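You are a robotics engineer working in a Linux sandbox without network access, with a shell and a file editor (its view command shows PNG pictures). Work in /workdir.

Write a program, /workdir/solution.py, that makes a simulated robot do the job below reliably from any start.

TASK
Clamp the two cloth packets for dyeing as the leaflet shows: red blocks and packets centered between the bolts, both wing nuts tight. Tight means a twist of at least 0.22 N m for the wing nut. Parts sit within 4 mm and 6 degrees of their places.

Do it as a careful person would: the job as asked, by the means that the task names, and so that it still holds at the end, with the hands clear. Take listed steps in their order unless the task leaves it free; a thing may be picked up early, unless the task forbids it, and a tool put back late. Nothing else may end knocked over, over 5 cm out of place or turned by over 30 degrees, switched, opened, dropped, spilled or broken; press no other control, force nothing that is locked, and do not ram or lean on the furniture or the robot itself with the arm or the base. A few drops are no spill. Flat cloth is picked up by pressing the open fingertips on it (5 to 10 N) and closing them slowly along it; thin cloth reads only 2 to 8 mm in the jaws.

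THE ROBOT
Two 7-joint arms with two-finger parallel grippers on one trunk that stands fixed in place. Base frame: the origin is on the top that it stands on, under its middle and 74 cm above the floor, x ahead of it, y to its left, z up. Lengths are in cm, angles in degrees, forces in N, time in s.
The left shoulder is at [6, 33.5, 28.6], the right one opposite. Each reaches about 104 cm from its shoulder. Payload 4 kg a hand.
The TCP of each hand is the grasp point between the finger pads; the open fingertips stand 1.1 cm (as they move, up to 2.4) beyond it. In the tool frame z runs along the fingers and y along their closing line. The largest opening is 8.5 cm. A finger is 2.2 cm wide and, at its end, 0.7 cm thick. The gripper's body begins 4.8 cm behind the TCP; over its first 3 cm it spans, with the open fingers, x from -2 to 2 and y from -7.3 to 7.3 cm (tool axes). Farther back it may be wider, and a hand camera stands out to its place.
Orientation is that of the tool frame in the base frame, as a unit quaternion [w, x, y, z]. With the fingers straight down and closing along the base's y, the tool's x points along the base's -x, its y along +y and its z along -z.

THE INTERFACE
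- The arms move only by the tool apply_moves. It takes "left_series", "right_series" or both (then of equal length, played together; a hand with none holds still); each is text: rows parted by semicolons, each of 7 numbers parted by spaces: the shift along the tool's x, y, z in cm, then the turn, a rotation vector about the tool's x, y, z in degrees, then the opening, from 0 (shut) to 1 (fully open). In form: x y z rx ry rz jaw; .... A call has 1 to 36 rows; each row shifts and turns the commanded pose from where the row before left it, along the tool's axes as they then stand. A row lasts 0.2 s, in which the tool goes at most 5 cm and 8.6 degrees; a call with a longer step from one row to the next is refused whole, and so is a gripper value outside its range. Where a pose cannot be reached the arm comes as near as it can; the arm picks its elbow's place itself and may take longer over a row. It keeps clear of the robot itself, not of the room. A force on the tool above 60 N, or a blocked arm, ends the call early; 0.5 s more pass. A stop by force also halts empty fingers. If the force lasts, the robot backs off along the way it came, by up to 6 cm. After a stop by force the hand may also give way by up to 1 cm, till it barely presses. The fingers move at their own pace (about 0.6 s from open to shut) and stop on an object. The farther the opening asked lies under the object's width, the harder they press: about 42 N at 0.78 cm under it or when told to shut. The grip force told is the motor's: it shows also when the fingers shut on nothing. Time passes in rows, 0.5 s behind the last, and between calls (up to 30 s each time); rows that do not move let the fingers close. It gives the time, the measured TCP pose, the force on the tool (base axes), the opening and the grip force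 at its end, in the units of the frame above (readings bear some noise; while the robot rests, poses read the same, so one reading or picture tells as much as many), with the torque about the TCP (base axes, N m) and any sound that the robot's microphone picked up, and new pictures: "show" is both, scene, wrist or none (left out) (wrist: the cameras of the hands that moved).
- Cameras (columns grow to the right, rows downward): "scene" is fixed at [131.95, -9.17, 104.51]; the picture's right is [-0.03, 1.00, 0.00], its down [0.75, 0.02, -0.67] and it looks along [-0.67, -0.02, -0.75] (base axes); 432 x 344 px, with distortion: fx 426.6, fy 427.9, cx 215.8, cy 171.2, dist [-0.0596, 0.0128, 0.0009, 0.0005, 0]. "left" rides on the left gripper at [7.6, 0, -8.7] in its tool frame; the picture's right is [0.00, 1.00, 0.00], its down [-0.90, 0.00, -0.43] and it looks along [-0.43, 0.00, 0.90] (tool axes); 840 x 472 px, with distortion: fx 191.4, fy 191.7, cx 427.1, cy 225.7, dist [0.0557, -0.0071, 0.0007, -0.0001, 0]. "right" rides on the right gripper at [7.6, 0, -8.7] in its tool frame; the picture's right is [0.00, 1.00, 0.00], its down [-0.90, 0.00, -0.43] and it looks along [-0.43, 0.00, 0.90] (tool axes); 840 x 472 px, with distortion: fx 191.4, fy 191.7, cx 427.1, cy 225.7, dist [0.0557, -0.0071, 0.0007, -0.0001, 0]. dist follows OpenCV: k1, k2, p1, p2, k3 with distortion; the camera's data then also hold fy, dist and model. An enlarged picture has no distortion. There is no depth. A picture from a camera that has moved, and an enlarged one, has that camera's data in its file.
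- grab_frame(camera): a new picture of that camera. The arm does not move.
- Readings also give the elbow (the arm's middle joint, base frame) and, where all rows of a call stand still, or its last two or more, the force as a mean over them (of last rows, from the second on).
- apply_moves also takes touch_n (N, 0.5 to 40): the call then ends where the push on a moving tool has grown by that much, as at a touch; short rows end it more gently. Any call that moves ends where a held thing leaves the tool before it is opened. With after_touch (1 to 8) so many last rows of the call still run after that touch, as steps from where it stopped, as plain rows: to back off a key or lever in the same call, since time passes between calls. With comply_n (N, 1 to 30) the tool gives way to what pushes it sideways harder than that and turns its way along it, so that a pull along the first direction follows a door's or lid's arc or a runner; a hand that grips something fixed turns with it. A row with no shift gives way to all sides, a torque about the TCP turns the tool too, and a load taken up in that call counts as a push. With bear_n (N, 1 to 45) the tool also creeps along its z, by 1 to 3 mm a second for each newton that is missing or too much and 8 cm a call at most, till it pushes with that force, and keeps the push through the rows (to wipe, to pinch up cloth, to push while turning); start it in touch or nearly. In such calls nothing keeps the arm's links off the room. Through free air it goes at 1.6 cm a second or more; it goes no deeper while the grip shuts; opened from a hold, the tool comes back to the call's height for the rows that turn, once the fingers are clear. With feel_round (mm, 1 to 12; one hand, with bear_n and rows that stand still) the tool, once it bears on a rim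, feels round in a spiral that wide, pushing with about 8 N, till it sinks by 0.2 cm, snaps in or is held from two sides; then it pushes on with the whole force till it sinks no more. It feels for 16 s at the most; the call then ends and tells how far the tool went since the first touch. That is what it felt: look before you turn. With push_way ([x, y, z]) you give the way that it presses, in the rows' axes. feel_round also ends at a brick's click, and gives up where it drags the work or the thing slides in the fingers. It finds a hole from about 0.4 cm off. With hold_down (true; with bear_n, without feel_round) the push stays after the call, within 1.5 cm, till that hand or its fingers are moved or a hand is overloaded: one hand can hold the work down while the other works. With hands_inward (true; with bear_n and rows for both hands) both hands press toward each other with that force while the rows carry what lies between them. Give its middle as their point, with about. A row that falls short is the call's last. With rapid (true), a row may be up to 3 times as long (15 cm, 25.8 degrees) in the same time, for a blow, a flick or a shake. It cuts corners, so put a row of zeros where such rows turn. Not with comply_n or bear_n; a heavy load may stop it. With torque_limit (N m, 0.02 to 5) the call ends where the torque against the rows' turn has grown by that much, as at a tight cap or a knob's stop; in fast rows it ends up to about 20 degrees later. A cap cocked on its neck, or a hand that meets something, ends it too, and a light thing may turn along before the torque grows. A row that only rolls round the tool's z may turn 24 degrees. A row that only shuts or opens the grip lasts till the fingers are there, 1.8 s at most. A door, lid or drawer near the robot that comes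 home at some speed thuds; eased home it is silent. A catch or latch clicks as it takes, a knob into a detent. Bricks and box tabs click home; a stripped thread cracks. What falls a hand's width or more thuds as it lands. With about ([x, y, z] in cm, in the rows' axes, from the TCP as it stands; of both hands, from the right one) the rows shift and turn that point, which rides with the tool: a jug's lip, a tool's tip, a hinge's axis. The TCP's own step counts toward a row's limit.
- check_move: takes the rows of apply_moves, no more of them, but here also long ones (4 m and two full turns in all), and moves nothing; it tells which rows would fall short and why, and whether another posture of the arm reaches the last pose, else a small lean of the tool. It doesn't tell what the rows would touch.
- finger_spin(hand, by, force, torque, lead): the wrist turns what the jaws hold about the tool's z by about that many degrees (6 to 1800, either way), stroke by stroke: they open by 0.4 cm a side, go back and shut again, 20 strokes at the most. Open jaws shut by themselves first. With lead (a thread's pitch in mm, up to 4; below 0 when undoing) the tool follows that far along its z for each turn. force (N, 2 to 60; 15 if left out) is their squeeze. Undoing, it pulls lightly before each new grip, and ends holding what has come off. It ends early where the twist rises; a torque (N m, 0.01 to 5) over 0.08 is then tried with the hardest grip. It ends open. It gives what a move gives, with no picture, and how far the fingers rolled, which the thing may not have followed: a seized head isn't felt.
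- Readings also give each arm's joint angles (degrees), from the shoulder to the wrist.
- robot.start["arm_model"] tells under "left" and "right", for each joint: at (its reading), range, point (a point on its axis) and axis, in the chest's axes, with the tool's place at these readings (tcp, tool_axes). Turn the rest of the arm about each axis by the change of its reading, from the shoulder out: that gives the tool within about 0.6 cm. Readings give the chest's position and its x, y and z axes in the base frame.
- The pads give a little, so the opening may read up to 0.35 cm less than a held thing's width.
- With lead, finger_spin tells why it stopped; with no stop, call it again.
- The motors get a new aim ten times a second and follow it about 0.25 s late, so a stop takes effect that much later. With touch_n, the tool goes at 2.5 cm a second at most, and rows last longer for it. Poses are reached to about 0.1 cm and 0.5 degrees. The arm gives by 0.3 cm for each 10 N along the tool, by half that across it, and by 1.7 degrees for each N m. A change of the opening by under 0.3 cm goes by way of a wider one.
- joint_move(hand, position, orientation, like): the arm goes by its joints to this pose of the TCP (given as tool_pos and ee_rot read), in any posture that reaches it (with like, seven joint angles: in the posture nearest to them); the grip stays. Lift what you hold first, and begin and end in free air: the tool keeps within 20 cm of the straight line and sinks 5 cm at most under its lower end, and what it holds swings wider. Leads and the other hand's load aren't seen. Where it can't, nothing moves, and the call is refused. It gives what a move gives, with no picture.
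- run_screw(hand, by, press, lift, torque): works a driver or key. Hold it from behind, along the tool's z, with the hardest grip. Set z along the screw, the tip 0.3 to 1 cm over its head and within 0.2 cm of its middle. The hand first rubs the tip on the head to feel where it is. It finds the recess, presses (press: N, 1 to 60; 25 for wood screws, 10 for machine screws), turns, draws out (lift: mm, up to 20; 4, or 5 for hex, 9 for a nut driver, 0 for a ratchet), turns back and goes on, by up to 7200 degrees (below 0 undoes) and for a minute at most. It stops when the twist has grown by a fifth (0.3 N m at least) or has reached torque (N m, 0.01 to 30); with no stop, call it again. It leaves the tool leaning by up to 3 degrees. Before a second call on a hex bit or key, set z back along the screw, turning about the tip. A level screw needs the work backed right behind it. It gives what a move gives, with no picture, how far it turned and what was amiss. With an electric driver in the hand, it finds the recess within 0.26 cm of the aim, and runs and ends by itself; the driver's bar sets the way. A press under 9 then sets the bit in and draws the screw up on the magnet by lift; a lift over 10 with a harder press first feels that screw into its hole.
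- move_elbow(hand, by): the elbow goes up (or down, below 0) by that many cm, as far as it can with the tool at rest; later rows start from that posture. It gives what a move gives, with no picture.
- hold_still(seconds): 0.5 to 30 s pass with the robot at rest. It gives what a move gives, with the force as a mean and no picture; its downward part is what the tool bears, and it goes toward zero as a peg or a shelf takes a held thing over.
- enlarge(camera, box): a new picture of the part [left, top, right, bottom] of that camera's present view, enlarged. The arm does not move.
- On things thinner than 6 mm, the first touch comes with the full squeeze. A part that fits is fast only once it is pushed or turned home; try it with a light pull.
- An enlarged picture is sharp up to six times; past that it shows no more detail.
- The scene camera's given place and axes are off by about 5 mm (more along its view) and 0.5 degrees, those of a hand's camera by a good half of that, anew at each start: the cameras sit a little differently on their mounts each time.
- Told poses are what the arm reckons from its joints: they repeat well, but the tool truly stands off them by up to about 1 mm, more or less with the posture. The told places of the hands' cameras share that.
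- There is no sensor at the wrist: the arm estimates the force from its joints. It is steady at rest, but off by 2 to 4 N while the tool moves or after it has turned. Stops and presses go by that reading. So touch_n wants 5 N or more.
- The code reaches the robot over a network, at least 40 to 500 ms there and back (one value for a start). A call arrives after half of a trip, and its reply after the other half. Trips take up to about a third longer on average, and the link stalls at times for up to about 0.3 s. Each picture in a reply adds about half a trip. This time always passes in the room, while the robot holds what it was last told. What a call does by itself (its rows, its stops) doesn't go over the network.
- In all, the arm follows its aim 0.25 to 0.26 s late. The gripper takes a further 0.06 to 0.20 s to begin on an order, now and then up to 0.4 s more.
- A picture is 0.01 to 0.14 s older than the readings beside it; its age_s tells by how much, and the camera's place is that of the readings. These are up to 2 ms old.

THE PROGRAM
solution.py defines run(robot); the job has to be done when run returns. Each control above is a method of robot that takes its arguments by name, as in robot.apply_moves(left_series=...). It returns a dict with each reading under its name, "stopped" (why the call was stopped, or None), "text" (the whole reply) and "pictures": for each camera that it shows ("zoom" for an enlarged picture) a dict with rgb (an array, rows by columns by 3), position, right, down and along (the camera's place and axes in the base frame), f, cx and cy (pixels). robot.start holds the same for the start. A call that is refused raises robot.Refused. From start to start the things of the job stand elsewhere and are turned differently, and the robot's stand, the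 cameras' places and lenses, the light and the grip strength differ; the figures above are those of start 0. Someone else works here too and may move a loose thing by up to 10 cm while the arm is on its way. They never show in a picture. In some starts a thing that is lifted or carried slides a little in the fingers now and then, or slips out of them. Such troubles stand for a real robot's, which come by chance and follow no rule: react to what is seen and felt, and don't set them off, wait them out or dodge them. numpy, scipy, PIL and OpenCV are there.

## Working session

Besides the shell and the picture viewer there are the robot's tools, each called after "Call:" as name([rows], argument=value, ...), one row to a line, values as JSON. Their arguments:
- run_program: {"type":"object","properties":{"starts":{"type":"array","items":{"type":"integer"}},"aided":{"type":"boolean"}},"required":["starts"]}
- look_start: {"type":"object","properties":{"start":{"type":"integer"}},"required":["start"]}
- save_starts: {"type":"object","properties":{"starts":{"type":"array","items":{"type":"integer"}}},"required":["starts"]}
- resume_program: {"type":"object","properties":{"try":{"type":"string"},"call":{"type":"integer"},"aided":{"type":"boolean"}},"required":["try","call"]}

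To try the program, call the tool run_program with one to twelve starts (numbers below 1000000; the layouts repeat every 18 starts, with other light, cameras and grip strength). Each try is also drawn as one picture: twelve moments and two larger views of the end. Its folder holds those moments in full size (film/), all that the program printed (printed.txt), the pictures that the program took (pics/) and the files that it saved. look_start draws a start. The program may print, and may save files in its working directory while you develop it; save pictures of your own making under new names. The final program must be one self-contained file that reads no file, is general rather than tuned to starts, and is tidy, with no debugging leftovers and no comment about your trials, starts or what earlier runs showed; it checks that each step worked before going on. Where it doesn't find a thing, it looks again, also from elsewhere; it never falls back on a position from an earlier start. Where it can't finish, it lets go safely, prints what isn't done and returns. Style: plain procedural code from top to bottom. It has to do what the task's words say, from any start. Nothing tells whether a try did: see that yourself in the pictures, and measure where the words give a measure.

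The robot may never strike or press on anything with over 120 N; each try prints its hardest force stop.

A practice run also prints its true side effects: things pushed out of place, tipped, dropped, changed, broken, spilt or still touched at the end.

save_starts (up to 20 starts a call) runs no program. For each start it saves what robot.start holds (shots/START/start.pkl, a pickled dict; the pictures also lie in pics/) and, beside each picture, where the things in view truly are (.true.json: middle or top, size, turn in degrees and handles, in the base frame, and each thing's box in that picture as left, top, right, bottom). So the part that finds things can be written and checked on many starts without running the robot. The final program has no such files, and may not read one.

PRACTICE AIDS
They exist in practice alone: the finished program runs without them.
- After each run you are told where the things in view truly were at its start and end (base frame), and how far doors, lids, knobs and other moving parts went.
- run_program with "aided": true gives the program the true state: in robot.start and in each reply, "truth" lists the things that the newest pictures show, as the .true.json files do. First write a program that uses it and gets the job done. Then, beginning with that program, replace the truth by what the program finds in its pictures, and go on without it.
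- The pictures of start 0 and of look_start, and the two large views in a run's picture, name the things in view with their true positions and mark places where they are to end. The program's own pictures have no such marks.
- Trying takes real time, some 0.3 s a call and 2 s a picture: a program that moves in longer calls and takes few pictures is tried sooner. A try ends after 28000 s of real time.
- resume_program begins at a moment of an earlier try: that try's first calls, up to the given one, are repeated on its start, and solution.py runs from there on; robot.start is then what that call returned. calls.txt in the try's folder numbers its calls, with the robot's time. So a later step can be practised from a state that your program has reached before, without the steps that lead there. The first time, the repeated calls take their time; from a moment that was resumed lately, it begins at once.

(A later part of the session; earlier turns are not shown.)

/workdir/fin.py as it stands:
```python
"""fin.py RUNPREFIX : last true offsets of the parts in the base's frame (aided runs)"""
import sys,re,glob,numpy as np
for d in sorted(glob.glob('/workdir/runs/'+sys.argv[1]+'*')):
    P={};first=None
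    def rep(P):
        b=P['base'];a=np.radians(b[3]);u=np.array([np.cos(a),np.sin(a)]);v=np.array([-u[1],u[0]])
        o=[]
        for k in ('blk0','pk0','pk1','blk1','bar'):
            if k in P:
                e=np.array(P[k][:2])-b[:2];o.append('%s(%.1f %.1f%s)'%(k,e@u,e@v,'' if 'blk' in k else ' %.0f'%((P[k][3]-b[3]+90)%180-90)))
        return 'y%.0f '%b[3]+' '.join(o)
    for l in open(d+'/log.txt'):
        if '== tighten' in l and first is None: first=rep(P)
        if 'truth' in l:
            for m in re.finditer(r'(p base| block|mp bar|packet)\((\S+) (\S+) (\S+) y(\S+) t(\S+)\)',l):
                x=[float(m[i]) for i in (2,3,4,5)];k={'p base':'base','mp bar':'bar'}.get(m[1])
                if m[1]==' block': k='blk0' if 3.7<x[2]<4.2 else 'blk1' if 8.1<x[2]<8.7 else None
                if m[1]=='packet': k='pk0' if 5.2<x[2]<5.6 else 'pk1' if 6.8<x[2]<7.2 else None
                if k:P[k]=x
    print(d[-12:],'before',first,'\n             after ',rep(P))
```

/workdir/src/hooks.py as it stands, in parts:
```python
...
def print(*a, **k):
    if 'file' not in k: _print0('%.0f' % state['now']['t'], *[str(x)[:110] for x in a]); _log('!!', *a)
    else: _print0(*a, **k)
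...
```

Call:
run_program(starts=[380,381,382,383,385,386,387,388,390,391,393,394], aided=true)

```text
start 380: the program ran to its end; ended at 928 s after 496 calls; force stops 0; side effects: none; picture: runs/026_start380/film.png
truly, at the start (base frame, cm): resist block middle [62.8, -22.0, 1.8], turned -12.0 degrees; cloth packet middle [46.5, -28.0, 1.9], turned 93.0 degrees; cloth packet middle [55.0, -28.0, 1.9], turned 86.0 degrees; resist block middle [65.4, -30.5, 1.8], turned 161.0 degrees; clamp bar middle [67.2, -4.2, 1.9], turned -125.0 degrees; steel washer middle [63.5, 15.0, 2.0], turned 90.0 degrees; steel washer middle [55.5, 15.0, 2.0], turned 90.0 degrees; wing nut middle [63.5, 23.0, 2.2], turned 110.0 degrees; wing nut middle [55.5, 23.0, 2.2], turned 130.0 degrees; clamp base middle [51.5, -5.0, 6.4], turned 90.0 degrees; clamp leaflet middle [24.5, -14.1, 13.3], turned 98.0 degrees; project board middle [55.5, -5.0, 1.0], turned 90.0 degrees
truly, at the end (base frame, cm): resist block middle [51.5, -4.8, 8.4], turned 60.0 degrees; cloth packet middle [51.6, -4.9, 5.4], turned 87.0 degrees; cloth packet middle [51.6, -4.8, 7.0], turned 87.0 degrees; clamp bar middle [51.5, -4.9, 9.9], turned -93.0 degrees; steel washer middle [51.9, 3.1, 10.8], turned 54.0 degrees; steel washer middle [51.0, -12.9, 10.8], turned 40.0 degrees; wing nut middle [51.8, 3.1, 11.9], turned -145.0 degrees; wing nut middle [51.0, -12.9, 11.9], turned -157.0 degrees; clamp base middle [51.4, -4.9, 6.4], turned 87.0 degrees; project board middle [55.7, -5.0, 1.0], turned 90.0 degrees; clamp leaflet middle [24.5, -14.1, 13.3], turned 98.0 degrees
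918 Done: the packets are clamped and both wing nuts are tight.

start 381: the program ran to its end; ended at 956 s after 512 calls; force stops 0; side effects: none; picture: runs/026_start381/film.png
truly, at the start (base frame, cm): resist block middle [59.2, -27.2, 1.8], turned 105.0 degrees; cloth packet middle [41.5, -33.0, 1.9], turned 93.0 degrees; cloth packet middle [50.0, -33.0, 1.9], turned 86.0 degrees; resist block middle [59.0, -37.5, 1.8], turned 90.0 degrees; clamp bar middle [58.4, -4.8, 1.9], turned -80.0 degrees; steel washer middle [58.5, 10.0, 2.0], turned 90.0 degrees; steel washer middle [50.5, 10.0, 2.0], turned 90.0 degrees; wing nut middle [58.8, 16.3, 2.2], turned -139.0 degrees; wing nut middle [50.5, 18.0, 2.2], turned 130.0 degrees; clamp base middle [46.5, -10.0, 6.4], turned 90.0 degrees; clamp leaflet middle [18.7, 1.2, 13.3], turned 89.0 degrees; project board middle [50.5, -10.0, 1.0], turned 90.0 degrees; yellow t-shirt middle [32.7, 47.1, 3.2], its own corners (two of the hem, then the upper outer ends) [[40.6, 47.6, 0.1], [33.4, 46.7, 0.1], [27.7, 56.9, 0.1], [38.2, 39.4, 0.1]], the middle of its top edge [24.3, 49.3, 0.5], 20% lying open
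truly, at the end (base frame, cm): cloth packet middle [46.5, -10.1, 5.4], turned -93.0 degrees; cloth packet middle [46.5, -10.1, 7.0], turned 87.0 degrees; resist block middle [46.4, -10.0, 8.4], turned 178.0 degrees; clamp bar middle [46.5, -9.9, 9.9], turned -93.0 degrees; steel washer middle [46.1, -17.9, 10.8], turned 106.0 degrees; steel washer middle [46.8, -1.9, 10.8], turned 122.0 degrees; wing nut middle [46.8, -1.9, 11.9], turned -138.0 degrees; wing nut middle [46.2, -17.9, 11.9], turned 18.0 degrees; clamp base middle [46.5, -9.9, 6.4], turned 88.0 degrees; project board middle [50.6, -10.0, 1.0], turned 90.0 degrees; clamp leaflet middle [18.7, 1.2, 13.3], turned 89.0 degrees
420 Trying again: the nut is no longer where it was
454 Trying again: the nut does not go down to its place
946 Done: the packets are clamped and both wing nuts are tight.

start 382: the program ran to its end; ended at 943 s after 493 calls; force stops 0; side effects: none; picture: runs/026_start382/film.png
truly, at the start (base frame, cm): resist block middle [62.6, -24.4, 1.8], turned 45.0 degrees; cloth packet middle [46.5, -28.0, 1.9], turned 93.0 degrees; cloth packet middle [55.0, -28.0, 1.9], turned 86.0 degrees; resist block middle [64.0, -32.5, 1.8], turned 90.0 degrees; clamp bar middle [72.8, -15.3, 1.6], turned 91.0 degrees; steel washer middle [63.5, 15.0, 2.0], turned 90.0 degrees; steel washer middle [55.5, 15.0, 2.0], turned 90.0 degrees; wing nut middle [63.5, 23.0, 2.2], turned 110.0 degrees; wing nut middle [53.6, 23.3, 2.2], turned 9.0 degrees; clamp leaflet middle [23.2, 1.5, 13.3], turned 98.0 degrees; clamp base middle [51.5, -5.0, 6.4], turned 90.0 degrees; project board middle [55.5, -5.0, 1.0], turned 90.0 degrees
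truly, at the end (base frame, cm): cloth packet middle [51.6, -5.1, 5.4], turned 89.0 degrees; cloth packet middle [51.7, -5.1, 7.0], turned 89.0 degrees; resist block middle [51.6, -5.0, 8.4], turned 163.0 degrees; clamp bar middle [51.5, -5.1, 9.9], turned 89.0 degrees; steel washer middle [51.3, -13.1, 10.8], turned 41.0 degrees; steel washer middle [51.7, 2.9, 10.8], turned 129.0 degrees; wing nut middle [51.7, 2.9, 11.9], turned -108.0 degrees; wing nut middle [51.4, -13.1, 11.9], turned 31.0 degrees; clamp base middle [51.5, -5.1, 6.4], turned 89.0 degrees; project board middle [55.6, -5.0, 1.0], turned 90.0 degrees; clamp leaflet middle [23.2, 1.5, 13.3], turned 98.0 degrees
143 Trying again: the block is no longer where it was
935 Done: the packets are clamped and both wing nuts are tight.

start 383: the program ran to its end; ended at 1121 s after 605 calls; force stops 0; side effects: none; picture: runs/026_start383/film.png
truly, at the start (base frame, cm): resist block middle [76.0, -21.6, 1.8], turned 135.0 degrees; cloth packet middle [66.9, -38.8, 1.9], turned 2.0 degrees; cloth packet middle [72.8, -30.4, 1.9], turned 131.0 degrees; resist block middle [82.4, -27.2, 1.8], turned 135.0 degrees; clamp bar middle [65.7, -11.1, 1.9], turned 119.0 degrees; steel washer middle [48.4, 6.0, 2.0], turned 135.0 degrees; steel washer middle [42.8, 0.4, 2.0], turned 135.0 degrees; wing nut middle [42.7, 9.2, 2.2], turned 84.0 degrees; wing nut middle [37.1, 6.0, 2.2], turned 175.0 degrees; clamp leaflet middle [41.3, -41.6, 13.3], turned 131.0 degrees; clamp base middle [54.1, -16.6, 6.4], turned 135.0 degrees; project board middle [56.9, -13.8, 1.0], turned 135.0 degrees
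truly, at the end (base frame, cm): resist block middle [54.4, -16.5, 8.4], turned 59.0 degrees; cloth packet middle [54.4, -16.6, 5.4], turned -53.0 degrees; cloth packet middle [54.4, -16.7, 7.0], turned 127.0 degrees; resist block middle [54.3, -16.6, 3.9], turned 96.0 degrees; clamp bar middle [54.3, -16.6, 9.9], turned 127.0 degrees; steel washer middle [59.1, -23.1, 10.8], turned 94.0 degrees; steel washer middle [49.5, -10.2, 10.8], turned 105.0 degrees; wing nut middle [49.5, -10.2, 11.9], turned 81.0 degrees; wing nut middle [59.1, -23.0, 11.9], turned -92.0 degrees; clamp leaflet middle [41.3, -41.6, 13.3], turned 131.0 degrees; clamp base middle [54.3, -16.6, 6.4], turned 127.0 degrees
1110 Done: the packets are clamped and both wing nuts are tight.

start 385: the program ran to its end; ended at 805 s after 450 calls; force stops 0; side effects: none; picture: runs/026_start385/film.png
truly, at the start (base frame, cm): resist block middle [63.5, -24.0, 1.8], turned 90.0 degrees; cloth packet middle [46.5, -28.0, 1.9], turned 93.0 degrees; cloth packet middle [55.0, -28.0, 1.9], turned 86.0 degrees; resist block middle [64.9, -31.3, 1.8], turned -72.0 degrees; clamp bar middle [60.6, -4.2, 1.9], turned -88.0 degrees; steel washer middle [63.5, 15.0, 2.0], turned 90.0 degrees; steel washer middle [55.5, 15.0, 2.0], turned 90.0 degrees; wing nut middle [62.7, 22.2, 2.2], turned 78.0 degrees; wing nut middle [56.7, 21.5, 2.2], turned 38.0 degrees; clamp base middle [51.5, -5.0, 6.4], turned 90.0 degrees; clamp leaflet middle [22.9, 1.4, 13.3], turned 85.0 degrees; project board middle [55.5, -5.0, 1.0], turned 90.0 degrees
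truly, at the end (base frame, cm): cloth packet middle [51.6, -4.9, 5.4], turned 88.0 degrees; cloth packet middle [51.6, -4.8, 7.0], turned 89.0 degrees; resist block middle [51.6, -4.8, 8.4], turned 16.0 degrees; clamp bar middle [51.5, -4.8, 9.9], turned -92.0 degrees; steel washer middle [51.2, -12.9, 10.8], turned 38.0 degrees; steel washer middle [51.8, 3.1, 10.8], turned 132.0 degrees; wing nut middle [51.2, -12.9, 11.9], turned 29.0 degrees; wing nut middle [51.9, 3.1, 11.9], turned 66.0 degrees; clamp base middle [51.5, -4.9, 6.4], turned 88.0 degrees; project board middle [55.6, -5.0, 1.0], turned 90.0 degrees; clamp leaflet middle [22.9, 1.4, 13.3], turned 85.0 degrees
796 Done: the packets are clamped and both wing nuts are tight.

start 386: the program ran to its end; ended at 1270 s after 656 calls; force stops 0; side effects: none; picture: runs/026_start386/film.png
truly, at the start (base frame, cm): resist block middle [64.5, -22.2, 1.8], turned -144.0 degrees; cloth packet middle [46.5, -28.0, 1.9], turned 93.0 degrees; cloth packet middle [55.0, -28.0, 1.9], turned 86.0 degrees; resist block middle [64.0, -32.5, 1.8], turned 90.0 degrees; clamp bar middle [72.6, 3.7, 1.7], turned -91.0 degrees; steel washer middle [63.5, 15.0, 2.0], turned 90.0 degrees; steel washer middle [55.5, 15.0, 2.0], turned 90.0 degrees; wing nut middle [63.4, 21.1, 2.2], turned 61.0 degrees; wing nut middle [55.5, 23.0, 2.2], turned 130.0 degrees; clamp base middle [51.5, -5.0, 6.4], turned 90.0 degrees; clamp leaflet middle [23.3, -2.9, 13.3], turned 83.0 degrees; project board middle [55.5, -5.0, 1.0], turned 90.0 degrees
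truly, at the end (base frame, cm): resist block middle [51.3, -4.5, 8.4], turned -73.0 degrees; cloth packet middle [51.5, -4.8, 5.4], turned 84.0 degrees; cloth packet middle [51.5, -4.6, 7.0], turned 85.0 degrees; resist block middle [51.4, -4.8, 3.9], turned 175.0 degrees; clamp bar middle [51.5, -4.8, 9.9], turned -96.0 degrees; steel washer middle [50.7, -12.8, 10.8], turned 42.0 degrees; steel washer middle [52.3, 3.1, 10.8], turned 44.0 degrees; wing nut middle [52.3, 3.1, 11.9], turned 30.0 degrees; wing nut middle [50.8, -12.8, 11.9], turned -165.0 degrees; yellow t-shirt middle [37.7, 52.1, 3.2], its own corners (two of the hem, then the upper outer ends) [[45.6, 52.6, 0.1], [38.4, 51.7, 0.1], [32.7, 61.9, 0.1], [43.2, 44.4, 0.1]], the middle of its top edge [29.3, 54.3, 0.5], 20% lying open
308 Trying again: the bar does not go down to its place
1258 Done: the packets are clamped and both wing nuts are tight.

start 387: the program ran to its end; ended at 849 s after 464 calls; force stops 0; side effects: none; picture: runs/026_start387/film.png
truly, at the start (base frame, cm): resist block middle [41.1, -20.6, 1.8], turned 45.0 degrees; cloth packet middle [27.2, -10.3, 1.9], turned 48.0 degrees; cloth packet middle [33.2, -16.3, 1.9], turned 41.0 degrees; resist block middle [36.4, -25.8, 1.8], turned 45.0 degrees; clamp bar middle [77.9, 8.6, 1.9], turned -133.0 degrees; steel washer middle [69.7, 8.1, 2.0], turned 45.0 degrees; steel washer middle [64.0, 13.8, 2.0], turned 45.0 degrees; wing nut middle [75.3, 13.8, 2.2], turned 65.0 degrees; wing nut middle [68.9, 17.7, 2.2], turned -154.0 degrees; clamp leaflet middle [24.1, 14.6, 13.3], turned 47.0 degrees; clamp base middle [47.0, 2.5, 6.4], turned 45.0 degrees; project board middle [49.9, -0.4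, 1.0], turned 45.0 degrees
truly, at the end (base frame, cm): resist block middle [47.0, 2.7, 3.9], turned 72.0 degrees; cloth packet middle [46.9, 2.6, 5.4], turned 42.0 degrees; cloth packet middle [46.9, 2.6, 7.0], turned 42.0 degrees; resist block middle [46.9, 2.5, 8.4], turned 72.0 degrees; clamp bar middle [46.9, 2.6, 9.9], turned -138.0 degrees; steel washer middle [41.0, -2.7, 10.8], turned 41.0 degrees; steel washer middle [52.8, 8.0, 10.8], turned 61.0 degrees; wing nut middle [40.9, -2.8, 11.9], turned 11.0 degrees; wing nut middle [52.8, 8.0, 11.9], turned -104.0 degrees; yellow t-shirt middle [77.6, 52.6, 3.2], its own corners (two of the hem, then the upper outer ends) [[83.5, 47.3, 0.1], [77.8, 51.8, 0.1], [81.1, 63.0, 0.1], [76.1, 43.3, 0.1]], the middle of its top edge [73.3, 60.1, 0.5], 20% lying open; yarn cake middle [51.3, 76.0, 3.0], turned 18.0 degrees
837 Done: the packets are clamped and both wing nuts are tight.

start 388: the program ran to its end; ended at 1018 s after 591 calls; force stops 0; side effects: none; picture: runs/026_start388/film.png
truly, at the start (base frame, cm): resist block middle [63.5, -24.0, 1.8], turned 90.0 degrees; cloth packet middle [45.4, -27.3, 1.9], turned -75.0 degrees; cloth packet middle [55.0, -28.0, 1.9], turned 86.0 degrees; resist block middle [64.0, -32.5, 1.8], turned 90.0 degrees; clamp bar middle [71.2, -6.5, 1.9], turned -94.0 degrees; steel washer middle [63.5, 15.0, 2.0], turned 90.0 degrees; steel washer middle [55.5, 15.0, 2.0], turned 90.0 degrees; wing nut middle [63.5, 23.0, 2.2], turned 110.0 degrees; wing nut middle [55.5, 23.0, 2.2], turned 130.0 degrees; clamp leaflet middle [25.3, 1.8, 13.3], turned 94.0 degrees; clamp base middle [51.5, -5.0, 6.4], turned 90.0 degrees; project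 board middle [55.5, -5.0, 1.0], turned 90.0 degrees
truly, at the end (base frame, cm): cloth packet middle [51.9, -4.2, 5.4], turned 87.0 degrees; cloth packet middle [51.9, -4.2, 7.0], turned 88.0 degrees; resist block middle [51.8, -4.3, 8.4], turned 178.0 degrees; clamp bar middle [51.9, -4.6, 9.9], turned -95.0 degrees; steel washer middle [51.2, -12.6, 10.8], turned 41.0 degrees; steel washer middle [52.6, 3.3, 10.8], turned 122.0 degrees; wing nut middle [51.3, -12.6, 11.9], turned 176.0 degrees; wing nut middle [52.6, 3.3, 11.9], turned -155.0 degrees; clamp base middle [52.0, -4.7, 6.4], turned 85.0 degrees; yellow t-shirt middle [37.7, 52.1, 3.2], its own corners (two of the hem, then the upper outer ends) [[45.6, 52.6, 0.1], [38.4, 51.7, 0.1], [32.7, 61.9, 0.1], [43.2, 44.4, 0.1]], the middle of its top edge [29.3, 54.3, 0.5], 20% lying open; project board middle [55.7, -5.0, 1.0], turned 90.0 degrees; clamp leaflet middle [25.3, 1.8, 13.3], turned 94.0 degrees
1010 Done: the packets are clamped and both wing nuts are tight.

start 390: the program ran to its end; ended at 992 s after 549 calls; force stops 0; side effects: none; picture: runs/026_start390/film.png
truly, at the start (base frame, cm): resist block middle [42.1, -19.5, 1.8], turned 45.0 degrees; cloth packet middle [27.2, -10.3, 1.9], turned 48.0 degrees; cloth packet middle [33.2, -16.3, 1.9], turned 41.0 degrees; resist block middle [36.4, -25.8, 1.8], turned 45.0 degrees; clamp bar middle [57.8, -10.2, 1.9], turned -122.0 degrees; steel washer middle [69.7, 8.1, 2.0], turned 45.0 degrees; steel washer middle [64.0, 13.8, 2.0], turned 45.0 degrees; wing nut middle [75.3, 13.8, 2.2], turned 65.0 degrees; wing nut middle [69.7, 19.4, 2.2], turned 85.0 degrees; clamp leaflet middle [27.3, 22.2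, 13.3], turned 46.0 degrees; clamp base middle [47.0, 2.5, 6.4], turned 45.0 degrees; project board middle [49.9, -0.4, 1.0], turned 45.0 degrees
truly, at the end (base frame, cm): resist block middle [47.0, 2.8, 3.9], turned 72.0 degrees; cloth packet middle [47.0, 2.8, 5.4], turned 42.0 degrees; cloth packet middle [47.1, 2.8, 7.0], turned 42.0 degrees; resist block middle [47.1, 2.9, 8.4], turned 71.0 degrees; clamp bar middle [47.1, 2.8, 9.9], turned -138.0 degrees; steel washer middle [41.0, -2.6, 10.8], turned 41.0 degrees; steel washer middle [53.0, 8.1, 10.8], turned 64.0 degrees; wing nut middle [41.0, -2.6, 11.9], turned 32.0 degrees; wing nut middle [52.9, 8.1, 11.9], turned 40.0 degrees; clamp leaflet middle [27.3, 22.2, 13.3], turned 46.0 degrees; yarn cake middle [51.3, 76.0, 3.0], turned 18.0 degrees
981 Done: the packets are clamped and both wing nuts are tight.

start 391: the program ran to its end; ended at 865 s after 477 calls; force stops 0; side effects: none; picture: runs/026_start391/film.png
truly, at the start (base frame, cm): resist block middle [42.1, -19.5, 1.8], turned 45.0 degrees; cloth packet middle [27.2, -10.3, 1.9], turned 48.0 degrees; cloth packet middle [33.2, -16.3, 1.9], turned 41.0 degrees; resist block middle [35.8, -27.2, 1.8], turned -11.0 degrees; clamp bar middle [55.3, -12.5, 1.9], turned 22.0 degrees; steel washer middle [69.7, 8.1, 2.0], turned 45.0 degrees; steel washer middle [64.0, 13.8, 2.0], turned 45.0 degrees; wing nut middle [76.0, 14.5, 2.2], turned -100.0 degrees; wing nut middle [69.7, 19.4, 2.2], turned 85.0 degrees; clamp leaflet middle [27.7, 19.1, 13.3], turned 46.0 degrees; clamp base middle [47.0, 2.5, 6.4], turned 45.0 degrees; project board middle [49.9, -0.4, 1.0], turned 45.0 degrees
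truly, at the end (base frame, cm): resist block middle [47.0, 2.7, 3.9], turned 74.0 degrees; cloth packet middle [47.0, 2.8, 5.4], turned 43.0 degrees; cloth packet middle [47.0, 2.8, 7.0], turned 43.0 degrees; resist block middle [47.1, 2.8, 8.4], turned 17.0 degrees; clamp bar middle [47.0, 2.7, 9.9], turned 42.0 degrees; steel washer middle [41.0, -2.8, 10.8], turned 41.0 degrees; steel washer middle [52.8, 8.1, 10.8], turned 58.0 degrees; wing nut middle [41.1, -2.8, 11.9], turned -151.0 degrees; wing nut middle [52.9, 8.1, 11.9], turned 59.0 degrees; yellow t-shirt middle [77.6, 52.6, 3.2], its own corners (two of the hem, then the upper outer ends) [[83.5, 47.3, 0.1], [77.8, 51.8, 0.1], [81.1, 63.0, 0.1], [76.1, 43.3, 0.1]], the middle of its top edge [73.3, 60.1, 0.5], 20% lying open; clamp leaflet middle [27.7, 19.1, 13.3], turned 46.0 degrees; yarn cake middle [51.3, 76.0, 3.0], turned 18.0 degrees
851 Done: the packets are clamped and both wing nuts are tight.

start 393: the program ran to its end; ended at 980 s after 510 calls; force stops 0; side effects: none; picture: runs/026_start393/film.png
truly, at the start (base frame, cm): resist block middle [42.1, -19.5, 1.8], turned 45.0 degrees; cloth packet middle [27.2, -10.3, 1.9], turned 48.0 degrees; cloth packet middle [34.6, -16.0, 1.9], turned -137.0 degrees; resist block middle [36.4, -25.8, 1.8], turned 45.0 degrees; clamp bar middle [62.6, -7.7, 1.9], turned 28.0 degrees; steel washer middle [69.7, 8.1, 2.0], turned 45.0 degrees; steel washer middle [64.0, 13.8, 2.0], turned 45.0 degrees; wing nut middle [75.3, 13.8, 2.2], turned 65.0 degrees; wing nut middle [69.7, 19.4, 2.2], turned 85.0 degrees; clamp leaflet middle [27.6, 23.1, 13.3], turned 56.0 degrees; project board middle [49.9, -0.4, 1.0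], turned 45.0 degrees; clamp base middle [47.0, 2.5, 6.4], turned 45.0 degrees
truly, at the end (base frame, cm): resist block middle [46.9, 3.0, 3.9], turned 73.0 degrees; cloth packet middle [47.0, 2.9, 5.4], turned 43.0 degrees; cloth packet middle [47.0, 2.9, 7.0], turned -137.0 degrees; resist block middle [47.0, 3.0, 8.4], turned 66.0 degrees; clamp bar middle [46.9, 2.8, 9.9], turned 43.0 degrees; steel washer middle [41.1, -2.7, 10.8], turned 40.0 degrees; steel washer middle [52.8, 8.2, 10.8], turned 64.0 degrees; wing nut middle [41.1, -2.8, 11.9], turned 17.0 degrees; wing nut middle [52.8, 8.2, 11.9], turned 70.0 degrees; clamp leaflet middle [27.6, 23.1, 13.3], turned 56.0 degrees; yellow t-shirt middle [77.6, 52.6, 3.2], its own corners (two of the hem, then the upper outer ends) [[83.5, 47.3, 0.1], [77.8, 51.8, 0.1], [81.1, 63.0, 0.1], [76.1, 43.3, 0.1]], the middle of its top edge [73.3, 60.1, 0.5], 20% lying open
83 Trying again: the white packet is no longer where it was
965 Done: the packets are clamped and both wing nuts are tight.

start 394: the program ran to its end; ended at 1030 s after 511 calls; force stops 0; side effects: none; picture: runs/026_start394/film.png
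truly, at the start (base frame, cm): resist block middle [76.0, -21.6, 1.8], turned 135.0 degrees; cloth packet middle [66.8, -36.4, 1.9], turned 138.0 degrees; cloth packet middle [72.8, -30.4, 1.9], turned 131.0 degrees; resist block middle [82.4, -27.2, 1.8], turned 135.0 degrees; clamp bar middle [61.9, -4.7, 1.9], turned -56.0 degrees; steel washer middle [48.4, 6.0, 2.0], turned 135.0 degrees; steel washer middle [42.8, 0.4, 2.0], turned 135.0 degrees; wing nut middle [42.8, 11.7, 2.2], turned 155.0 degrees; wing nut middle [37.1, 6.0, 2.2], turned 175.0 degrees; clamp leaflet middle [41.3, -43.0, 13.3], turned 132.0 degrees; clamp base middle [54.1, -16.6, 6.4], turned 135.0 degrees; project board middle [56.9, -13.8, 1.0], turned 135.0 degrees
truly, at the end (base frame, cm): cloth packet middle [53.9, -16.9, 5.4], turned 132.0 degrees; cloth packet middle [54.0, -17.0, 7.0], turned 133.0 degrees; resist block middle [54.0, -17.0, 8.4], turned 88.0 degrees; clamp bar middle [53.9, -16.9, 9.9], turned -47.0 degrees; steel washer middle [59.2, -22.8, 10.8], turned 99.0 degrees; steel washer middle [48.3, -11.1, 10.8], turned 140.0 degrees; wing nut middle [59.3, -22.8, 11.9], turned 69.0 degrees; wing nut middle [48.3, -11.1, 11.9], turned -47.0 degrees; clamp leaflet middle [41.3, -43.0, 13.3], turned 132.0 degrees; clamp base middle [53.8, -17.0, 6.4], turned 133.0 degrees
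1018 Done: the packets are clamped and both wing nuts are tight.
```

```bash
cd /workdir; python3 fin.py 026 | cut -c1-200; cat tl.py; for s in 386 388 383; do echo == $s; python3 tl.py runs/026_start$s/log.txt | cut -c1-200; done
```

```text
026_start380 before y89 blk0(-0.0 0.1) pk0(0.0 -0.1 1) pk1(0.0 -0.1 1) blk1(0.1 -0.1) bar(0.0 -0.1 1) 
             after  y87 blk0(-0.1 -0.1) pk0(0.0 -0.3 0) pk1(0.1 -0.2 0) blk1(0.1 -0.1) bar(0.0 -0.2 0)
026_start381 before y90 blk0(0.0 0.0) pk0(-0.2 -0.0 -2) pk1(-0.2 -0.0 -1) blk1(-0.1 -0.0) bar(0.1 -0.1 0) 
             after  y88 blk0(-0.1 -0.1) pk0(-0.2 -0.0 -1) pk1(-0.2 -0.0 -1) blk1(-0.1 0.1) bar(0.0 0.0 -1)
026_start382 before y90 blk0(0.2 0.0) pk0(0.0 0.0 -1) pk1(0.0 -0.2 -1) blk1(0.1 -0.1) bar(0.0 -0.1 0) 
             after  y89 blk0(0.3 0.1) pk0(0.1 0.0 0) pk1(0.1 -0.1 0) blk1(0.2 0.0) bar(0.1 0.0 0)
026_start383 before y132 blk0(-0.1 0.1) pk0(-0.1 -0.1 0) pk1(-0.1 -0.0 0) blk1(0.0 -0.1) bar(0.1 0.0 0) 
             after  y127 blk0(0.1 0.1) pk0(0.0 0.0 0) pk1(-0.1 -0.0 0) blk1(0.1 -0.1) bar(0.1 0.1 0)
026_start385 before y89 blk0(-0.1 0.1) pk0(0.0 -0.1 1) pk1(0.0 -0.1 1) blk1(0.1 -0.1) bar(-0.1 0.1 1) 
             after  y88 blk0(-0.1 -0.0) pk0(0.0 -0.1 0) pk1(0.1 -0.1 1) blk1(0.1 -0.2) bar(0.1 0.0 0)
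026_start386 before y88 blk0(0.1 0.1) pk0(0.1 0.0 0) pk1(0.2 0.1 0) blk1(0.3 0.3) bar(0.1 0.0 -1) 
             after  y84 blk0(-0.0 0.2) pk0(-0.0 0.1 0) pk1(0.2 0.1 1) blk1(0.3 0.3) bar(-0.0 0.1 0)
026_start387 before y44 blk0(0.1 0.0) pk0(0.0 0.0 -1) pk1(0.1 -0.1 0) blk1(-0.1 -0.1) bar(0.1 -0.1 0) 
             after  y42 blk0(0.1 -0.1) pk0(0.0 0.0 0) pk1(0.0 0.0 0) blk1(-0.1 -0.1) bar(0.0 0.0 0)
026_start388 before y89 blk0(-0.0 0.4) pk0(0.4 0.1 2) pk1(0.4 0.0 3) blk1(0.4 0.1) bar(0.1 -0.1 0) 
             after  y85 blk0(-0.2 0.5) pk0(0.5 0.1 2) pk1(0.5 0.1 3) blk1(0.4 0.2) bar(0.1 0.1 0)
026_start390 before y44 blk0(-0.1 -0.1) pk0(0.1 0.1 0) pk1(0.2 -0.1 1) blk1(0.2 -0.1) bar(0.1 -0.1 0) 
             after  y42 blk0(-0.1 -0.2) pk0(0.1 0.1 0) pk1(0.2 -0.1 0) blk1(0.3 0.0) bar(0.2 -0.1 0)
026_start391 before y44 blk0(-0.1 -0.1) pk0(-0.0 0.1 1) pk1(0.1 0.1 1) blk1(0.1 0.1) bar(-0.0 0.1 0) 
             after  y43 blk0(-0.1 -0.2) pk0(0.1 0.1 0) pk1(0.1 0.1 0) blk1(0.1 0.0) bar(0.0 0.0 -1)
026_start393 before y45 blk0(-0.1 0.1) pk0(0.1 0.2 0) pk1(0.1 0.1 1) blk1(0.1 0.1) bar(-0.1 0.1 0) 
             after  y43 blk0(-0.1 -0.1) pk0(0.1 0.1 0) pk1(0.1 0.1 0) blk1(0.2 0.2) bar(-0.0 0.1 0)
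026_start394 before y134 blk0(-16.5 -0.0) pk0(-0.1 0.1 -1) pk1(-0.2 -0.1 0) blk1(-0.1 -0.0) bar(0.0 0.0 0) 
             after  y133 blk0(-16.4 -0.6) pk0(0.0 -0.1 -1) pk1(-0.1 -0.1 0) blk1(-0.1 -0.1) bar(0.0 -0.1 0)
import sys,re
out=[]
for l in open(sys.argv[1]):
    if '== tighten' in l: out.append('\n'+l.strip()+' |')
    if not out: continue
    m=re.search(r'#\d+ (\w) (\d+) (.*?)D\[(\S+) (\S+) (\S+)\|h(\S+) .*w (\S+) F (\[.*?\]) Tz (\S+)',l)
    if m and 1.3<float(m[8])<1.9: out.append(m[10])
    if m and 'bear' in m[3]: out.append('HOLD z%s F%s'%(m[6],m[9]))
    if ' torque (' in l: out.append('T'+l.split('->')[1].split()[0])
    if 'turn_nut' in l: out.append('=> '+l.split('->')[1].split()[0])
    if 'fix_base' in l: out.append('base'+l.split('TRUE')[-1][:28])
    if 'measure (' in l and 'nut' in l: out.append('nut'+l.split('TRUE')[-1][:28])
    if '!!' in l: out.append(l.strip())
print(*out)
== 386

820.9 == tighten (-1 60) | base [51.6, -5.0, 6.4] y88.0 t0  HOLD z5.91 F[-4.5, 2.7, 13.2] nut [51.3, -13.0, 12.0] y47.0 t 0.03 -0.06 T-0.06 T-0.07 -0.08 -0.01 T-0.02 T-0.05 -0.07 0.07 T0.04 T0.03 => F
875.1 == tighten (1 120) | 0.17 base [51.6, -5.1, 6.4] y88.0 t0  HOLD z5.91 F[-4.7, -2.5, 11.5] 0.13 nut [51.9, 2.9, 12.0] y-124.0 t -0.04 0.22 T0.20 T0.18 0.2 -0.08 T-0.09 T-0.17 -0.13 0.13 T0.11 T0.
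949.1 == tighten (-1 120) | -0.03 base [51.6, -5.0, 6.4] y88.0 t0  HOLD z5.91 F[-3.8, 2.6, 12.2] 0.08 nut [51.3, -13.0, 11.9] y-13.0  0.03 -0.12 T-0.15 T-0.15 -0.08 0.15 T0.12 T0.11 0.08 0.11 T0.08 T-
1027.2 == tighten (1 120) | -0.09 base [51.6, -5.1, 6.4] y87.0 t0  HOLD z5.91 F[-3.0, -0.6, 12.2] -0.13 nut [52.0, 2.9, 11.9] y116.0 t0 -0.03 0.21 T0.15 T-0.10 -0.13 0.42 T0.35 T0.07 0.21 0.37 T0.06 T
1112.5 == tighten (-1 120) | 0.11 base [51.7, -5.0, 6.4] y87.0 t0  HOLD z5.93 F[-3.2, 0.6, 12.1] -0.01 nut [51.3, -13.0, 11.9] y-132.0 0.11 0.04 T0.18 T-0.11 -0.07 0.25 T0.33 T0.03 0.22 0.33 T0.24 T0.
1197.9 == tighten (1 120) | -0.14 base [51.4, -4.9, 6.4] y85.0 t0  HOLD z5.91 F[-3.9, -1.7, 13.2] 0.05 nut [52.1, 3.1, 11.9] y38.0 t0  0.02 0.22 T0.20 T-0.21 0.15 0.48 T0.39 T0.01 0.61 0.25 T0.54 T0.0
== 388

544.8 == tighten (-1 60) | base [51.9, -4.9, 6.4] y89.0 t0  HOLD z5.89 F[-5.0, 2.2, 13.9] nut [51.8, -12.9, 12.0] y46.0 t 0.06 -0.05 T-0.09 T-0.10 -0.07 -0.02 T-0.04 T0.00 -0.01 0.16 T0.15 T0.14 => Fa
594.5 == tighten (1 120) | -0.1 base [51.9, -4.9, 6.4] y89.0 t0  HOLD z5.92 F[-3.6, -2.2, 11.7] 0.0 nut [52.1, 3.1, 12.0] y57.0 t0  -0.22 0.19 T0.17 T0.16 0.11 0.02 T0.01 T-0.09 -0.05 0.09 T0.08 T0.08
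659.5 == tighten (-1 120) | -0.12 base [51.9, -4.9, 6.4] y89.0 t0  HOLD z5.90 F[-5.1, 2.8, 12.9] -0.02 nut [51.8, -12.9, 11.9] y-14.0  -0.1 0.17 T0.14 T0.17 0.15 0.02 T0.03 T-0.01 -0.02 0.03 T0.01 T0.
726.8 == tighten (1 120) | -0.1 base [52.0, -4.9, 6.4] y89.0 t0  HOLD z5.85 F[-3.4, -2.5, 11.4] 0.01 nut [52.1, 3.1, 11.9] y-63.0 t0 -0.06 0.33 T0.20 T0.12 0.15 0.25 T0.18 T-0.04 -0.01 0.42 T0.29 T-0.
809.5 == tighten (-1 120) | -0.31 base [52.1, -4.9, 6.4] y89.0 t0  HOLD z5.90 F[-5.1, 1.1, 13.0] -0.16 nut [51.9, -12.9, 11.9] y-133.0 0.17 0.51 T0.19 T-0.29 => True -0.05 -0.02 
844.0 == tighten (1 120) | 0.04 base [52.0, -4.9, 6.4] y88.0 t0  HOLD z5.90 F[-2.7, -1.8, 11.2] 0.01 nut [52.2, 3.1, 11.9] y-147.0 t -0.01 0.03 T0.19 T-0.02 0.03 -0.04 T0.15 T-0.05 -0.06 0.27 T0.16 T-
918.1 == tighten (-1 120) | -0.1 base [52.2, -4.8, 6.4] y87.0 t0  HOLD z5.89 F[-4.7, 3.2, 12.6] -0.11 nut [51.8, -12.8, 11.9] y-146.0 -0.28 0.04 T0.18 T0.14 0.22 0.08 T0.07 T-0.08 0.28 0.42 T0.42 T0.1
979.5 == tighten (1 120) | 0.06 base [51.9, -4.7, 6.4] y85.0 t0  HOLD z5.90 F[-4.4, -1.9, 12.8] 0.07 nut [52.6, 3.3, 11.9] y-155.0 t 0.08 0.23 T0.38 T-0.09 => True -0.1 -0.09 1009.8 !! Done: the packe
== 383

578.9 == tighten (-1 60) | base [53.8, -16.7, 6.4] y132.0 t HOLD z5.88 F[-3.2, 5.0, 12.0] nut [59.1, -22.6, 12.0] y104.0  0.1 -0.15 T-0.09 T-0.07 -0.11 -0.01 T-0.06 T-0.16 -0.01 0.1 T0.10 T-0.03 => Fa
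648.6 == tighten (1 120) | -0.07 base [53.8, -16.7, 6.4] y132.0 t HOLD z5.88 F[-4.7, -1.4, 12.4] -0.05 nut [48.5, -10.7, 12.0] y-62.0  0.21 -0.07 T-0.09 T-0.08 0.01 0.14 T0.10 T0.13 -0.19 0.05 T0.01 T
724.9 == tighten (-1 120) | 0.12 base [53.9, -16.7, 6.4] y132.0 t HOLD z5.92 F[-5.1, 3.7, 12.3] 0.06 nut [59.2, -22.6, 11.9] y44.0 t -0.09 0.31 T0.29 T0.34 0.14 -0.02 T-0.04 T-0.03 -0.08 0.09 T0.11 T0
798.4 == tighten (1 120) | 0.11 base [53.9, -16.7, 6.4] y132.0 t HOLD z5.90 F[-4.6, 0.0, 10.9] -0.02 nut [48.6, -10.7, 11.9] y178.0  0.24 0.13 T0.02 T-0.10 -0.06 0.43 T0.26 T0.00 0.17 0.41 T0.42 T0.23
890.4 == tighten (-1 120) | 0.21 base [54.2, -16.6, 6.4] y130.0 t HOLD z5.90 F[-3.1, 3.0, 11.5] 0.18 nut [59.3, -22.7, 11.9] y-76.0  -0.16 0.1 T0.15 T-0.02 -0.05 -0.01 T0.26 T-0.06 0.18 0.16 T0.28 T0.
981.6 == tighten (1 120) | 0.07 base [54.0, -16.7, 6.4] y129.0 t HOLD z5.91 F[-3.7, -1.2, 12.1] 0.07 nut [48.9, -10.5, 11.9] y91.0 t -0.02 0.26 T0.43 T0.11 0.3 0.29 T0.28 T0.06 0.3 0.39 T0.38 T0.03 -0
1052.6 == tighten (-1 120) | -0.2 base [54.4, -16.6, 6.4] y127.0 t HOLD z5.91 F[-2.9, 3.1, 12.7] -0.13 nut [59.2, -23.0, 11.9] y-89.0  0.03 0.19 T0.34 T0.14 0.14 0.4 T0.26 T0.07 0.25 0.33 T0.44 T-0.06
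```

```bash
cd /workdir && cat > ev.py <<'E'
"""ev.py log T0 T1 : compact log"""
import sys,re
for l in open(sys.argv[1]):
    try: t=float(l.split()[0])
    except: continue
    if not float(sys.argv[2])<=t<=float(sys.argv[3]) or re.search(r' spot | fit | circle |plan_grasp| place \(.*->|install \(.*->',l): continue
    l=re.sub(r' J [-\d ]+',' ',l.rstrip()); l=re.sub(r' c\d+\.\d$','',l); l=re.sub(r' +',' ',l).replace("{'touch_n': ","t").replace('}','')
    print(l[:int(sys.argv[4]) if len(sys.argv)>4 else 150])
E
grep -n '== install\|!!' runs/026_start388/log.txt | cut -c1-60; grep 'truth' runs/026_start388/log.txt | grep -o '^ *[0-9.]*\|p base([^)]*)' | grep -B1 base | grep -v '^--' | paste - - | head -14; echo; grep 'truth' runs/026_start383/log.txt | grep -o '^ *[0-9.]*\|p base([^)]*)' | grep -B1 base | grep -v '^--' | paste - - | head -12
```

```text
56:  42.3 == install (block 3.30 0)
96:  69.4 == install (white packet 4.60 0)
135: 101.5 == install (yellow packet 6.20 0)
176: 132.6 == install (block 7.80 0)
217: 160.7 == install (bar 9.10 0)
264: 199.3 == install (washer 10.70 1)
304: 229.2 == install (washer 10.70 -1)
353: 267.9 == install (nut 11.70 1)
454: 401.4 == install (nut 11.70 -1)
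965:1009.8 !! Done: the packets are clamped and both wing nu
   6.2	p base(51.5 -5.0 6.4 y90.0 t0)
 293.6	p base(51.5 -4.9 6.4 y91.0 t0)
 300.6	p base(51.7 -4.8 6.4 y90.0 t0)
 316.8	p base(51.8 -4.7 6.4 y90.0 t0)
 324.3	p base(51.8 -4.8 6.5 y89.0 t0)
 329.2	p base(51.8 -4.7 6.4 y89.0 t0)
 351.7	p base(51.8 -4.8 6.4 y89.0 t0)
 362.5	p base(51.7 -4.8 6.4 y89.0 t0)
 390.0	p base(51.8 -4.8 6.4 y90.0 t0)
 436.8	p base(51.9 -4.8 6.4 y89.0 t0)
 455.1	p base(52.0 -4.8 6.4 y89.0 t0)
 459.8	p base(51.9 -4.9 6.4 y89.0 t0)
 511.6	p base(51.9 -4.9 6.5 y89.0 t0)
 685.6	p base(52.0 -4.9 6.4 y89.0 t0)

   6.3	p base(54.1 -16.6 6.4 y135.0 t0)
 345.4	p base(54.0 -16.4 6.4 y134.0 t0)
 353.5	p base(54.2 -16.8 6.4 y134.0 t0)
 361.2	p base(53.9 -16.4 6.4 y133.0 t0)
 365.9	p base(53.9 -16.4 6.4 y134.0 t0)
 368.9	p base(54.1 -16.8 6.4 y133.0 t0)
 376.9	p base(53.9 -16.7 6.4 y133.0 t0)
 384.8	p base(54.0 -16.8 6.4 y133.0 t0)
 400.8	p base(53.9 -16.7 6.5 y132.0 t0)
 408.6	p base(53.9 -16.8 6.4 y132.0 t0)
 413.2	p base(53.9 -16.8 6.4 y133.0 t0)
 416.3	p base(53.8 -16.7 6.5 y132.0 t0)
```

```bash
cd /workdir && python3 ev.py runs/026_start386/log.txt 268 309 190; echo; python3 ev.py runs/026_start381/log.txt 440 455 170
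```

```text
 269.4 #131 l 13 D[56.68 19.31 18.05|h28.5 t0.2] w 6.08 F [0.7, -0.3, -0.7] Tz 0.04 
 269.4 measure (view132 bar [64.73 24.99 1.10|h125.0 t0.0]) -> [65.02 24.76 1.10|h124.3 t0.0] TRUE [65.0, 24.7, 2.8] y-56.0 t31 z1.1
 272.6 #133 l 8 D[46.37 -5.12 18.03|h0.1 t0.0] w 6.08 F [-0.4, 0.8, -1.3] Tz -0.1 
 272.6 fix_base (view134) -> True [51.48 -5.04 1.10|h90.1 t0.0] TRUE [51.5, -5.0, 6.4] y90.0 t0 z1.1
 276.4 #135 l 12 D[64.08 25.92 6.83|h-55.5 t0.1] w 6.04 F [0.2, -0.3, -0.5] Tz 0.17 
 276.4 measure (view136 bar [65.02 24.76 1.10|h124.3 t0.0]) -> [65.24 24.41 1.10|h124.4 t0.0] TRUE [65.0, 24.7, 2.8] y-56.0 t31 z1.1
 279.4 #137 l 9 t8 D[64.11 25.92 3.35|h-55.5 t0.1] w 6.04 F [0.0, -1.5, 0.4] Tz 0.14 
 280.9 #138 l 2 D[64.11 25.96 3.42|h-55.5 t0.3] w 4.2 F [0.3, -2.4, -0.3] Tz 0.03 
 280.9 truth mp bar(65.0 24.7 2.8 y-55.0 t31) ng nut(63.8 21.3 2.4 y70.0 t25)
 282.2 #139 l 3 t10 D[64.09 25.96 4.32|h-55.5 t0.3] w 4.2 F [-2.2, 0.9, -1.3] Tz 0.07 
 282.2 truth mp bar(65.0 24.7 3.7 y-55.0 t31) ng nut(63.4 20.9 2.2 y68.0 t0)
 283.4 #140 l 2 D[64.07 25.96 7.24|h-55.5 t0.1] w 4.2 F [-1.6, 1.5, -1.5] Tz 0.0 
 283.4 truth mp bar(65.0 24.7 6.7 y-56.0 t31)
 283.4 pick (left bar [65.02 24.76 1.10|h124.3 t0.0] view132) -> D[1.49 0.00 2.32|h0.0 t0.0] 
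 283.4 == place (left bar 9.10 0)
 288.3 #141 l 21 D[55.35 -3.53 15.33|h-89.7 t0.1] w 4.2 F [0.8, 0.5, -1.3] Tz -0.12 
 288.3 truth mp bar(55.4 -5.0 14.7 y-90.0 t32)
 288.3 measure_held (view142 bar [55.36 -5.03 13.01|h-89.7 t0.1]) -> [55.82 -5.16 13.19|h-89.6 t0.1] cmd [0.14 0.46 0.18 0. 0.03 0.09] TRUE [55.4, -5.0, 14.7] y-90.0 t32 z13.0
 288.3 fix_bolt (view142 -1) -> True [51.51 -5.02 1.10|h90.1 t0.0] TRUE [51.5, -5.0, 6.4] y90.0 t0 z1.1
 290.6 #143 l 5 D[50.94 -3.44 14.57|h-89.8 t0.1] w 4.2 F [0.0, 0.5, -0.8] Tz 0.1 
 290.6 truth mp bar(51.0 -4.9 14.0 y-90.0 t32)
 291.6 #144 l 1 D[51.09 -3.37 14.56|h-90.2 t0.1] w 4.2 F [-0.2, 0.2, -1.1] Tz 0.01 
 291.6 truth mp bar(51.1 -4.9 14.0 y-90.0 t32)
 295.6 #145 l 36 t8 D[51.17 -3.38 13.66|h-90.1 t0.2] w 4.2 F [1.2, 0.5, 0.4] Tz 0.04 stopped in row 16 (left hand): the force on the tool changed by as much as was asked; the commanded pose 
 295.6 truth mp bar(51.2 -4.9 13.1 y-90.0 t32)
 304.8 #146 l 2 {'bear_n': 8, 'feel_round': 3 D[51.11 -3.32 13.10|h-91.0 t0.7] w 4.2 F [1.4, -0.1, -0.8] Tz 0.05 stopped in row 2 (left hand): it sank and bears again, or is held from two si
 304.8 truth block(50.9 -4.9 8.6 y-68.0 t4) mp bar(51.1 -4.8 12.6 y-91.0 t33) p base(51.1 -5.0 6.7 y90.0 t4) packet(51.1 -4.9 7.2 y90.0 t4) packet(51.2 -4.9 5.6 y90.0 t4)
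 307.5 #147 l 25 t8 D[51.47 -3.34 12.97|h-91.0 t1.3] w 4.2 F [1.3, 0.1, -0.2] Tz 0.0 stopped in row 10 (left hand): the force on the tool changed by as much as was asked; the commanded pose 
 307.5 truth block(51.2 -4.9 8.5 y-68.0 t1) mp bar(51.5 -4.8 12.5 y-91.0 t32) p base(51.3 -5.0 6.5 y90.0 t1) packet(51.3 -4.9 7.1 y90.0 t1) packet(51.4 -4.9 5.5 y90.0 t1)
 307.5 !! Trying again: the bar does not go down to its place
 307.5 == let_go ()
 307.5 == set_down (left)
 308.6 #148 l 2 D[51.34 -3.30 17.96|h-91.0 t1.0] w 4.2 F [-0.1, -0.4, -0.8] Tz -0.1 
 308.6 truth block(51.2 -4.9 8.4 y-68.0 t0) mp bar(51.4 -4.8 17.4 y-91.0 t32) p base(51.4 -5.0 6.4 y90.0 t0) packet(51.2 -4.9 7.0 y90.0 t0) packet(51.3 -4.9 5.4 y90.0 t0)
 308.6 truth mp bar(51.4 -4.8 17.5 y-91.0 t32)

 443.4 #216 l 30 D[45.62 -22.02 15.69|h73.3 t0.2] w 1.43 F [-0.4, 0.0, 2.3] Tz -0.18 
 443.4 truth ng nut(45.6 -21.9 13.7 y-84.0 t1)
 443.4 truth ng nut(45.6 -22.0 13.8 y-84.0 t1)
 443.4 measure_held (view217 nut [45.62 -22.02 13.03|h95.8 t0.2]) -> [45.71 -21.80 13.03|h95.1 t3.8] cmd [ 0.22 -0.12 0. -0.1 -3.62 -0.71] TRUE [45.6, -22.0, 13.8] y-84.0
 443.4 fix_bolt (view217 -1) -> True [46.44 -9.94 1.10|h90.4 t0.0] TRUE [46.5, -9.8, 6.4] y90.0 t0 z1.1
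 445.5 #218 l 4 D[46.44 -18.13 15.10|h74.3 t0.2] w 1.43 F [-0.3, -1.0, 1.0] Tz -0.08 
 445.5 truth ng nut(46.4 -18.1 12.9 y-83.0 t1)
 446.4 #219 l 1 D[46.38 -18.21 15.11|h73.7 t0.3] w 1.43 F [1.6, -1.4, 0.7] Tz -0.05 
 446.4 truth ng nut(46.3 -18.2 12.9 y-84.0 t1)
 447.2 #220 l 1 D[46.49 -18.11 15.09|h73.7 t0.3] w 1.43 F [1.6, -1.4, 1.3] Tz -0.13 
 447.2 truth ng nut(46.4 -18.1 12.8 y-84.0 t1)
 448.0 #221 l 1 D[46.41 -18.20 15.08|h74.3 t0.1] w 1.43 F [1.1, 0.0, 2.7] Tz -0.01 
 448.0 truth ng nut(46.4 -18.1 12.8 y-83.0 t1)
 448.9 #222 l 1 D[46.30 -18.14 15.08|h74.3 t0.2] w 1.43 F [0.8, -0.4, 2.1] Tz -0.12 
 448.9 truth ng nut(46.3 -18.1 12.8 y-83.0 t1)
 449.7 #223 l 1 D[46.43 -18.17 15.09|h73.8 t0.2] w 1.43 F [-1.2, 0.3, 4.4] Tz -0.18 
 451.8 #224 l 14 t6 D[46.45 -18.16 15.04|h73.8 t0.2] w 1.43 F [0.1, -1.5, 0.8] Tz 0.02 stopped in row 7 (left hand): the force on the tool changed by as much as was asked
 451.8 truth ng nut(46.4 -18.1 12.8 y-84.0 t4)
 453.6 #225 l 13 t6 D[46.44 -18.15 15.02|h73.8 t0.2] w 1.43 F [-0.1, -0.6, 0.4] Tz 0.06 stopped in row 5 (left hand): the force on the tool changed by as much as was aske
 453.6 !! Trying again: the nut does not go down to its place
 453.6 == let_go ()
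 453.6 == set_down (left)
 454.6 #226 l 1 D[46.44 -18.02 18.02|h73.8 t0.2] w 1.43 F [0.3, -0.1, -0.8] Tz -0.1 
 454.6 truth block(46.6 -9.9 8.4 y-180.0 t0) ng nut(46.4 -17.9 15.8 y-86.0 t1) ng nut(46.6 -1.8 12.0 y51.0 t0) packet(46.6 -10.0 5.4 y-91.0 t0) packet(46.6 -10.0 7.0 y89.
```

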